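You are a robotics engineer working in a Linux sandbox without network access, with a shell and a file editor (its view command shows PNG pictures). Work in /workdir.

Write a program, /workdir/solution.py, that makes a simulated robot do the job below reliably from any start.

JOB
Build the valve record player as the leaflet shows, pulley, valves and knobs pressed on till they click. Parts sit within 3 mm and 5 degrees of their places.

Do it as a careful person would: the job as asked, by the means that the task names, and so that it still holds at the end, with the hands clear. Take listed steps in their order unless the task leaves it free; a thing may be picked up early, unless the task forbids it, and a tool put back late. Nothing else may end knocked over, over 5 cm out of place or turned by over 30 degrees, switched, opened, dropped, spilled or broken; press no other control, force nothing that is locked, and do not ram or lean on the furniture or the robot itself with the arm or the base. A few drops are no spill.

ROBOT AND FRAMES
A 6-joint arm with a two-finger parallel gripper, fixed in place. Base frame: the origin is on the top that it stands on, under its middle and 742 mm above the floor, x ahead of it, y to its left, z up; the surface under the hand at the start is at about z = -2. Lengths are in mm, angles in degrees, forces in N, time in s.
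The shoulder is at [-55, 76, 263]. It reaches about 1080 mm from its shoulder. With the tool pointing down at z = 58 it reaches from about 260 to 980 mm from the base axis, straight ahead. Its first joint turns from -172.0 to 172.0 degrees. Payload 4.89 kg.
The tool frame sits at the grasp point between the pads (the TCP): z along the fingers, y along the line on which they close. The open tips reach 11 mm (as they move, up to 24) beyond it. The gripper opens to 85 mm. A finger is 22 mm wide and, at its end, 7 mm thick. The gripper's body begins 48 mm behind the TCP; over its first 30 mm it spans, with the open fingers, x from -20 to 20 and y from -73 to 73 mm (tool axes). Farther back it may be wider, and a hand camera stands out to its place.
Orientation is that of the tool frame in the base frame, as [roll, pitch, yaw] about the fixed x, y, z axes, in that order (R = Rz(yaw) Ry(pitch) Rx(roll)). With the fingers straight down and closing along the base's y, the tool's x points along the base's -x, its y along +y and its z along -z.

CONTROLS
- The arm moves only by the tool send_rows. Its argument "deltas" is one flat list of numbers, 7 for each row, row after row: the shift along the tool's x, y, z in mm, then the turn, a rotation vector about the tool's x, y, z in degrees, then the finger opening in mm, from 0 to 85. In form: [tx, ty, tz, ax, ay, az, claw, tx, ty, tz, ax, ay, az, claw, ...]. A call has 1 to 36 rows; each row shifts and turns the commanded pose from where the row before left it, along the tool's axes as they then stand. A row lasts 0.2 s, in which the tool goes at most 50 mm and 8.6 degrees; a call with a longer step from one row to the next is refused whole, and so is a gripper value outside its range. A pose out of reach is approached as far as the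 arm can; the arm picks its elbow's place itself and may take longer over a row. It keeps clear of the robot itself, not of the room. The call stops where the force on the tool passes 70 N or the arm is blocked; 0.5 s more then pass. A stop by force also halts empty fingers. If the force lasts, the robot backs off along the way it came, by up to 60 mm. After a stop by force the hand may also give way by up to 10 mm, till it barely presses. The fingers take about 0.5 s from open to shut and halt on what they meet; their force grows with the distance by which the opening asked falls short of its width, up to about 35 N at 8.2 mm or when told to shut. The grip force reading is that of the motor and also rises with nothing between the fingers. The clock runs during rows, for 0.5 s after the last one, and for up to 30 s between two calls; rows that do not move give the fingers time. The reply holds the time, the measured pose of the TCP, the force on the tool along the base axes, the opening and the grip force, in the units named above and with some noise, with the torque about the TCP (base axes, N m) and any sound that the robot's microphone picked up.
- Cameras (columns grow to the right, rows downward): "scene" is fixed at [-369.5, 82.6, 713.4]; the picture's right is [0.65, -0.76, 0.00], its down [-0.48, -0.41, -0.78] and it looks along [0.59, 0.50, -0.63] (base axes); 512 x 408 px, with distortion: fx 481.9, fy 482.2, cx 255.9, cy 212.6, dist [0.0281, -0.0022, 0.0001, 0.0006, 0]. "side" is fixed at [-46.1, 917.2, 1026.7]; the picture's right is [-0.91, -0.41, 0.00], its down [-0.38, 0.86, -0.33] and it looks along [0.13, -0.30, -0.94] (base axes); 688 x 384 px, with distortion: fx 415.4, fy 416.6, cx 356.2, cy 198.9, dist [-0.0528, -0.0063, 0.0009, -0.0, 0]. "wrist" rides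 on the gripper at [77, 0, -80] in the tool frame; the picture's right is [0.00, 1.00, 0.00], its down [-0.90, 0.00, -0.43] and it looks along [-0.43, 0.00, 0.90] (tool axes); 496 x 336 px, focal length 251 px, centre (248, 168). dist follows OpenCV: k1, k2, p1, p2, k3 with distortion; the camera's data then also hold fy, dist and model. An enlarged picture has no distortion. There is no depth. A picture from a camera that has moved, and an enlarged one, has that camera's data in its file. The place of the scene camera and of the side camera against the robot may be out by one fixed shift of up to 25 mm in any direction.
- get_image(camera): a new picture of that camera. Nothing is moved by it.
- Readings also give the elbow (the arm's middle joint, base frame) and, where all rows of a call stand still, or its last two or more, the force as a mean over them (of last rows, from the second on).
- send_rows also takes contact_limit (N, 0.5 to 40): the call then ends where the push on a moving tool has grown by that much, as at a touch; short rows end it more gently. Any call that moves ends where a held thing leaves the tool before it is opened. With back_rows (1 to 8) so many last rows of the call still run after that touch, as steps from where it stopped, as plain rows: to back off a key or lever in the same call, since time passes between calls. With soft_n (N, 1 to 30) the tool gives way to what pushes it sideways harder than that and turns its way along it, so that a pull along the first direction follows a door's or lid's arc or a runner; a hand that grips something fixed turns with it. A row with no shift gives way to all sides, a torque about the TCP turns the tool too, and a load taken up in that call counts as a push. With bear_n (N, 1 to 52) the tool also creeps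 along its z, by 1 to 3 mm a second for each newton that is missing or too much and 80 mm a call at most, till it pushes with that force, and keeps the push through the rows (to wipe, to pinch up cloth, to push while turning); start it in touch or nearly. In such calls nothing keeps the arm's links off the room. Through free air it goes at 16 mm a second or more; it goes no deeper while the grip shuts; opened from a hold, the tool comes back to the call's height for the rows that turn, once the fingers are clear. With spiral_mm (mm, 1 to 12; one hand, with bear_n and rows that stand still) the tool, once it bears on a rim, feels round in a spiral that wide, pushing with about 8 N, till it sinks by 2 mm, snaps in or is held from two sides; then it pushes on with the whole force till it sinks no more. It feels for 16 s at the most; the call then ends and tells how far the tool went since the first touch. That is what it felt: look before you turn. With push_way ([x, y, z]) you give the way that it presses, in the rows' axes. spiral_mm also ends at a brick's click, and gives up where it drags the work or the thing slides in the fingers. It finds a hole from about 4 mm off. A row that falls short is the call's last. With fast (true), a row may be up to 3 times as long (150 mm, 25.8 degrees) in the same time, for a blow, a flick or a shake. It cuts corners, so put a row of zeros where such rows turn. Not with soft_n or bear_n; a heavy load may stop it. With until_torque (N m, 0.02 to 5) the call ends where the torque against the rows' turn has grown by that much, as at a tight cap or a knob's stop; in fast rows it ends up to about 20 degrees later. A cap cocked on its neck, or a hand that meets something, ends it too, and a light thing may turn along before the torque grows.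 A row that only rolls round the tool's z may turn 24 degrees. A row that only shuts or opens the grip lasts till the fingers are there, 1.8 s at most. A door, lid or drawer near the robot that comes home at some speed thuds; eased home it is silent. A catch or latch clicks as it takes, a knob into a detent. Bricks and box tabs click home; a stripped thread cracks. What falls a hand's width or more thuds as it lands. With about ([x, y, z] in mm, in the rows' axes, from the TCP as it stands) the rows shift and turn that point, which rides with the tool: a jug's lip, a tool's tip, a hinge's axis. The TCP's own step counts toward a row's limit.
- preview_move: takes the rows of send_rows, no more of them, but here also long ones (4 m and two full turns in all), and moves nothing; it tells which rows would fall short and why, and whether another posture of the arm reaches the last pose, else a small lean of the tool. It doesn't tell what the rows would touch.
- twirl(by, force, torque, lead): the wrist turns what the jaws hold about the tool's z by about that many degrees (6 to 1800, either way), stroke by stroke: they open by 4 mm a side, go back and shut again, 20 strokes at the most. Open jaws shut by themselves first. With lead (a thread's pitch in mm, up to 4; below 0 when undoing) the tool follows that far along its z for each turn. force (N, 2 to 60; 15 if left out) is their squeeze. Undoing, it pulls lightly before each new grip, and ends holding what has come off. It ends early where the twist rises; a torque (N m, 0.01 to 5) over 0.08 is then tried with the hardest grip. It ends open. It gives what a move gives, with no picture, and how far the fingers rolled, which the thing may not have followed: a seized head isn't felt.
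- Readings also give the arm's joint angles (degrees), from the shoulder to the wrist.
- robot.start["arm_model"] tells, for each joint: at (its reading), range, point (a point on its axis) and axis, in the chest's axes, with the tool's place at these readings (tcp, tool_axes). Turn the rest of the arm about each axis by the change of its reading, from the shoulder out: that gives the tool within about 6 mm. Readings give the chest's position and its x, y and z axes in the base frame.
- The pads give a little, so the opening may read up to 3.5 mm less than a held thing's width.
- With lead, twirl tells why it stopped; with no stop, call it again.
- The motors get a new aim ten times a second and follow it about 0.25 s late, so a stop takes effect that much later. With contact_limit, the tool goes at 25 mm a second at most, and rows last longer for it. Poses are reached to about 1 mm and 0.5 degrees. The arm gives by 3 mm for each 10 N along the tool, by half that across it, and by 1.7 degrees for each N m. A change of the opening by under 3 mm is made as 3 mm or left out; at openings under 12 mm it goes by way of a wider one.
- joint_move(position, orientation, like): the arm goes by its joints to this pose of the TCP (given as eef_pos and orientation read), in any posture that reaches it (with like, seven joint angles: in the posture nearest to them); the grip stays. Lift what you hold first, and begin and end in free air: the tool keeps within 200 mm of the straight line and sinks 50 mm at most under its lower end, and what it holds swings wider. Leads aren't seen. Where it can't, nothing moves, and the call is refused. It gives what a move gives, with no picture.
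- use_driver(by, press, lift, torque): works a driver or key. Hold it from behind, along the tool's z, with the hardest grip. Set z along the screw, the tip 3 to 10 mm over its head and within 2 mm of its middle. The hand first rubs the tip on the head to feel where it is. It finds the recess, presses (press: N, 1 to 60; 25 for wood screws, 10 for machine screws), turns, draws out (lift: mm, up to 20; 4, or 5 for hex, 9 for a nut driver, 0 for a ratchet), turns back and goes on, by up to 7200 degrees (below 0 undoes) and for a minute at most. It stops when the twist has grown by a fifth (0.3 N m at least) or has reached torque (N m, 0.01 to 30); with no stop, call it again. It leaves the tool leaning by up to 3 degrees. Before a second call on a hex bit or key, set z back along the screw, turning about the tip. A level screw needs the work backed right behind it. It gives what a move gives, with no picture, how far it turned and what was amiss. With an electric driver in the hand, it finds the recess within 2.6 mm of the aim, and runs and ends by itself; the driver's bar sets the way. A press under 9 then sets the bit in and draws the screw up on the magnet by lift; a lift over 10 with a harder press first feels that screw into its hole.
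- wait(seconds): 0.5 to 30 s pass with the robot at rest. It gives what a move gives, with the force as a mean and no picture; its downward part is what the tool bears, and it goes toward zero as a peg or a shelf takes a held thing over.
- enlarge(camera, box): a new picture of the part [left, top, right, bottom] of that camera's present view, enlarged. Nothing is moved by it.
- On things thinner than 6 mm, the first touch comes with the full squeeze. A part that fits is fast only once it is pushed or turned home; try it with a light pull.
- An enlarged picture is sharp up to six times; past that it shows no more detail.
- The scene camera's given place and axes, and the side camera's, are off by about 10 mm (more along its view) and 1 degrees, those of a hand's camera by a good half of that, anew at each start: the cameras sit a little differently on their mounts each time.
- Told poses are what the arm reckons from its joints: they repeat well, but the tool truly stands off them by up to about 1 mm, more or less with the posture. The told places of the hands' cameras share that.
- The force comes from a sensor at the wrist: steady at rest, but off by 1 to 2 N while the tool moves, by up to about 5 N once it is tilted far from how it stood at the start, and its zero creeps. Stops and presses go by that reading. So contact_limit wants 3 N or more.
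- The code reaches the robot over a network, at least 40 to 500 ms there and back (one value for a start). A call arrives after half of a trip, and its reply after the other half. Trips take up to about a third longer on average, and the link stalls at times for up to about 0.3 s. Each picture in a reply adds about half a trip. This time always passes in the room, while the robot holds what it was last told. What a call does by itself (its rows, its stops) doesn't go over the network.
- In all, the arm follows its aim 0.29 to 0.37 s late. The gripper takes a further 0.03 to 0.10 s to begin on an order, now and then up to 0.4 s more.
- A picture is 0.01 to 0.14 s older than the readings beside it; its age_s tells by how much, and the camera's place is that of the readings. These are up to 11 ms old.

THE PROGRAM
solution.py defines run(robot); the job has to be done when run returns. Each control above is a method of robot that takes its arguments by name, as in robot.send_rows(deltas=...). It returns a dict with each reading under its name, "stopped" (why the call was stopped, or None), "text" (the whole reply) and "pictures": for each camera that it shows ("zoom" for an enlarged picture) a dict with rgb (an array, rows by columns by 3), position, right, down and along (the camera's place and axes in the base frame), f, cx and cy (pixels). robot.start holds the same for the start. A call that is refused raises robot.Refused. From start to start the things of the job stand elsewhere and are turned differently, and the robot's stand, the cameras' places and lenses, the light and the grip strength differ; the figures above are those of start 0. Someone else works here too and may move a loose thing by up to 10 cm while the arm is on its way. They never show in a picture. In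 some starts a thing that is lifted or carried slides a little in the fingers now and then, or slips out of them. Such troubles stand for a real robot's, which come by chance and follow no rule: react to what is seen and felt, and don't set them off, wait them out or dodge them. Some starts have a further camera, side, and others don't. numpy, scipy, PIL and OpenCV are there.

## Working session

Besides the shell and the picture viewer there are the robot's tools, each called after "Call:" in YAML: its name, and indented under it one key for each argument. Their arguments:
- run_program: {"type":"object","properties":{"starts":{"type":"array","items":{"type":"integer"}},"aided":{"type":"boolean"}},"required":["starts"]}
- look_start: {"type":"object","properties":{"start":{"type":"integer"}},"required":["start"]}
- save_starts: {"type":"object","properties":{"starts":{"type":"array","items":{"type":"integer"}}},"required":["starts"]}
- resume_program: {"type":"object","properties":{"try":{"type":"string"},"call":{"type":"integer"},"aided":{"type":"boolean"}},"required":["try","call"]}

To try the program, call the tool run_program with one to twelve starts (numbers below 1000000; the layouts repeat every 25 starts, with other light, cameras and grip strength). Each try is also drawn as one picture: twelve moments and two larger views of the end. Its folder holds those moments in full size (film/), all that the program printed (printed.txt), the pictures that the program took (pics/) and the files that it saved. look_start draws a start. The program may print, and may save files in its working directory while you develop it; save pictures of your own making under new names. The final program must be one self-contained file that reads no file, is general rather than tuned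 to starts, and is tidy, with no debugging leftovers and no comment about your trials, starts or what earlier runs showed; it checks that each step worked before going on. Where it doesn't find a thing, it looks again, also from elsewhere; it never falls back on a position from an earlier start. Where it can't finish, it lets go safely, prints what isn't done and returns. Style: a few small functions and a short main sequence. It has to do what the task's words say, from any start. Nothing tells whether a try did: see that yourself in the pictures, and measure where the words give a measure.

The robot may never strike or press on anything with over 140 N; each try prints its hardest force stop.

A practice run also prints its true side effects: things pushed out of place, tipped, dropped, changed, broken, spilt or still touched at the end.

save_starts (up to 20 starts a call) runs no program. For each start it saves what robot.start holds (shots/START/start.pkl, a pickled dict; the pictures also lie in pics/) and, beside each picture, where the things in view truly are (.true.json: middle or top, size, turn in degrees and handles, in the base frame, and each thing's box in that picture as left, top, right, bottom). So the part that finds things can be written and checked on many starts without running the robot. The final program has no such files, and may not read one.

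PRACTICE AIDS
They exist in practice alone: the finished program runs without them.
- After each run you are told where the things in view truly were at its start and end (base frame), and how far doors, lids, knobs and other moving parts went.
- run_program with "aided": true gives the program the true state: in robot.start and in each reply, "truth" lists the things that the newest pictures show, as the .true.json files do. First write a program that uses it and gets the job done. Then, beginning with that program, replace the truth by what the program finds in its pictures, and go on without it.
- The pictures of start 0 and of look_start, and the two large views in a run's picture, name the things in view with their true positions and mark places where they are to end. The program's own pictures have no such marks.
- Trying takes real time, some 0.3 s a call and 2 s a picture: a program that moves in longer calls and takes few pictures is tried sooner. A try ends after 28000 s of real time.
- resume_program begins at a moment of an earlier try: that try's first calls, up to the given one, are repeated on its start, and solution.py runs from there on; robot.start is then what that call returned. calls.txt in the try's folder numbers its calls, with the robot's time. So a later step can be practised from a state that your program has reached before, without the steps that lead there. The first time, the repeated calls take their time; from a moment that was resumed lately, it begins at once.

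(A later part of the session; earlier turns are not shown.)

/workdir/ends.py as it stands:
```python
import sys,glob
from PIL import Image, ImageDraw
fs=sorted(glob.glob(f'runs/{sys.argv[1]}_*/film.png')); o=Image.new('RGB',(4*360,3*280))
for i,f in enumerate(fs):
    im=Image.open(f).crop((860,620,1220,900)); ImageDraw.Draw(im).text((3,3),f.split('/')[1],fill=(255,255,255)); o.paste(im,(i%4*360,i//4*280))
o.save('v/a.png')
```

```bash
cd /workdir && python3 ends.py 046; cmp solution.py runs/046_start400/solution.py && echo same; grep -n "#" solution.py | cut -c1-170 | grep -v -e "-----"; head -20 solution.py; grep -n -E "OAK|WALNUT|ORANGE|BLACK|SLATE" solution.py | cut -c1-140; python3 -m pyflakes solution.py 2>&1 | head
```

```text
same
197:# Its frame: origin under the plinth's main bore, x towards the tray, y towards the leaflet.
232:    holds: list             # stretches of its axis that the fingers may take: from, to, width
233:    home: np.ndarray        # its pose as packed
234:    seat: np.ndarray        # its pose in the finished player
235:    depth: float            # the way from meeting its seat to being home
236:    carrier: object = None  # the part that it sits on
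238:    period: int = 15        # turned about its axis by a multiple of this, it sits as well
531:        self.model["range"][5] = -155, 155  # bent farther, the hand meets the forearm
644:    FLOOR = 100  # no loose part stands higher than this
649:        self.drift = np.eye(4)  # how far the plinth has been nudged from its place in the kit
650:        self.poses = {}         # where each part was last seen
651:        self.load = None        # the held part and its pose in the tool frame
652:        self.clicked = set()    # the parts that have been pressed home
653:        self.failures = []      # the hand's poses when a step went wrong
717:# Point in the kit frame, size, side, slant, distance and angle off the camera's axis.
793:SURE = 0.42                             # the share of a part's edges that has to be seen
794:STANDING = (3, 3, 0.1, 0.1, 0.1, 3)     # the play of a part that rests in a known way
845:    energy = sums[..., 2] - norm(sums[..., :2], axis=2)  # straight edges cancel out
870:    if gaps(others, middle) < -4.5:  # what has been seen is another part
908:        if 0.2 < share < 0.72:  # it may lean on something
973:SPREAD, RELEASE = 14, 7  # how much wider than a part the fingers open to take it and to leave it
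978:    grasp: np.ndarray   # the tool's pose in the part's frame
980:    target: np.ndarray  # where the part is to go
981:    depth: float        # the way that it slides into that place
982:    short: float        # the last bit of that way, which it has to slide by itself
1008:    ways = {(REST, 18): rolls(180) @ turn(90 * Z), (TONE_ARM, 24): rolls(180)}  # these holds are not free all round
1113:    if part is TONE_ARM:  # let go at such a lean, it rolls on towards upright
1287:# It is too wide for the fingers, so they pinch its rim by the faces, with the hand almost level.
1345:    bench.load = RECORD, shift(0, 0, 3) @ inv(pinch(skew))  # the closing fingers push it away a little
1435:        if part is PLATTER:  # it is heavy, so it goes between the record and the tone arm, not over them
"""Builds the valve record player in the leaflet's order.

The kit is described by simple solids. They are fitted to edges in the hand camera's pictures (to
find a part, to see how it sits in the fingers, to find its seat and to check the result), and they
are the obstacles when a grip or a viewpoint is chosen. Poses are 4 x 4 matrices in the base frame,
lengths are in mm and angles in degrees.
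"""
import re
from contextlib import contextmanager, suppress
from copy import copy
from dataclasses import dataclass
from functools import cached_property, lru_cache
from itertools import product

import cv2
import numpy as np
from numpy.linalg import inv, norm
from scipy.optimize import least_squares
from scipy.spatial.transform import Rotation

199:OAK, WALNUT, ORANGE, BLACK, SLATE = (150, 110, 62), (85, 48, 34), (215, 135, 50), (32, 28, 26), (72, 68, 66)
448:    patches = [(PLINTH.gap(cells) < 0, WALNUT), ((record > 22) & (record < 42), ORANGE),
449:               ((record > 50) & (record < 84), BLACK), ((platter > 25) & (platter < 78), SLATE),
450:               ((platter > 92) & (platter < 114), OAK), ((record > 92) & (record < 114), OAK)]
python3.13: No module named pyflakes
```

View /workdir/v/a.png

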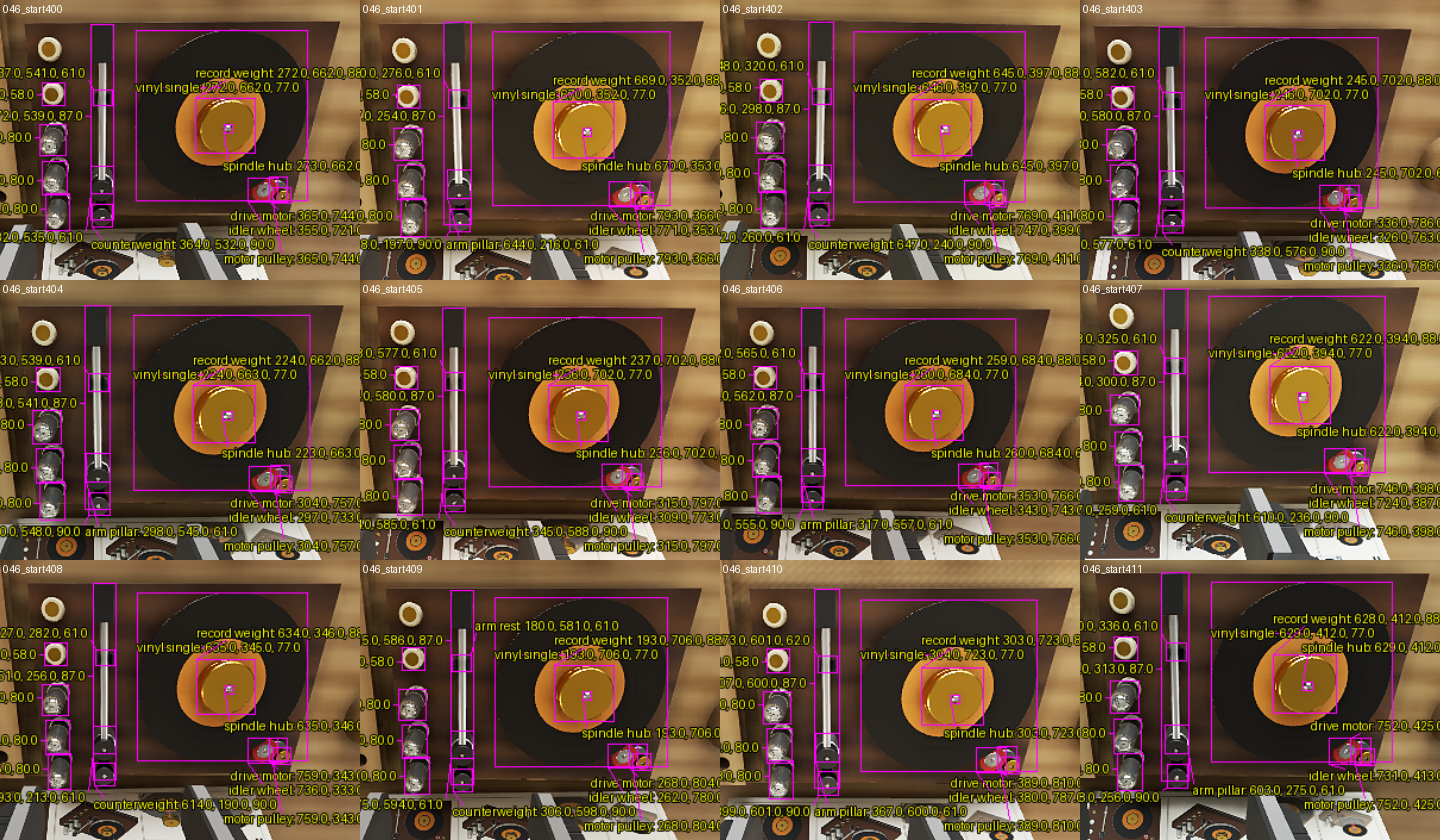

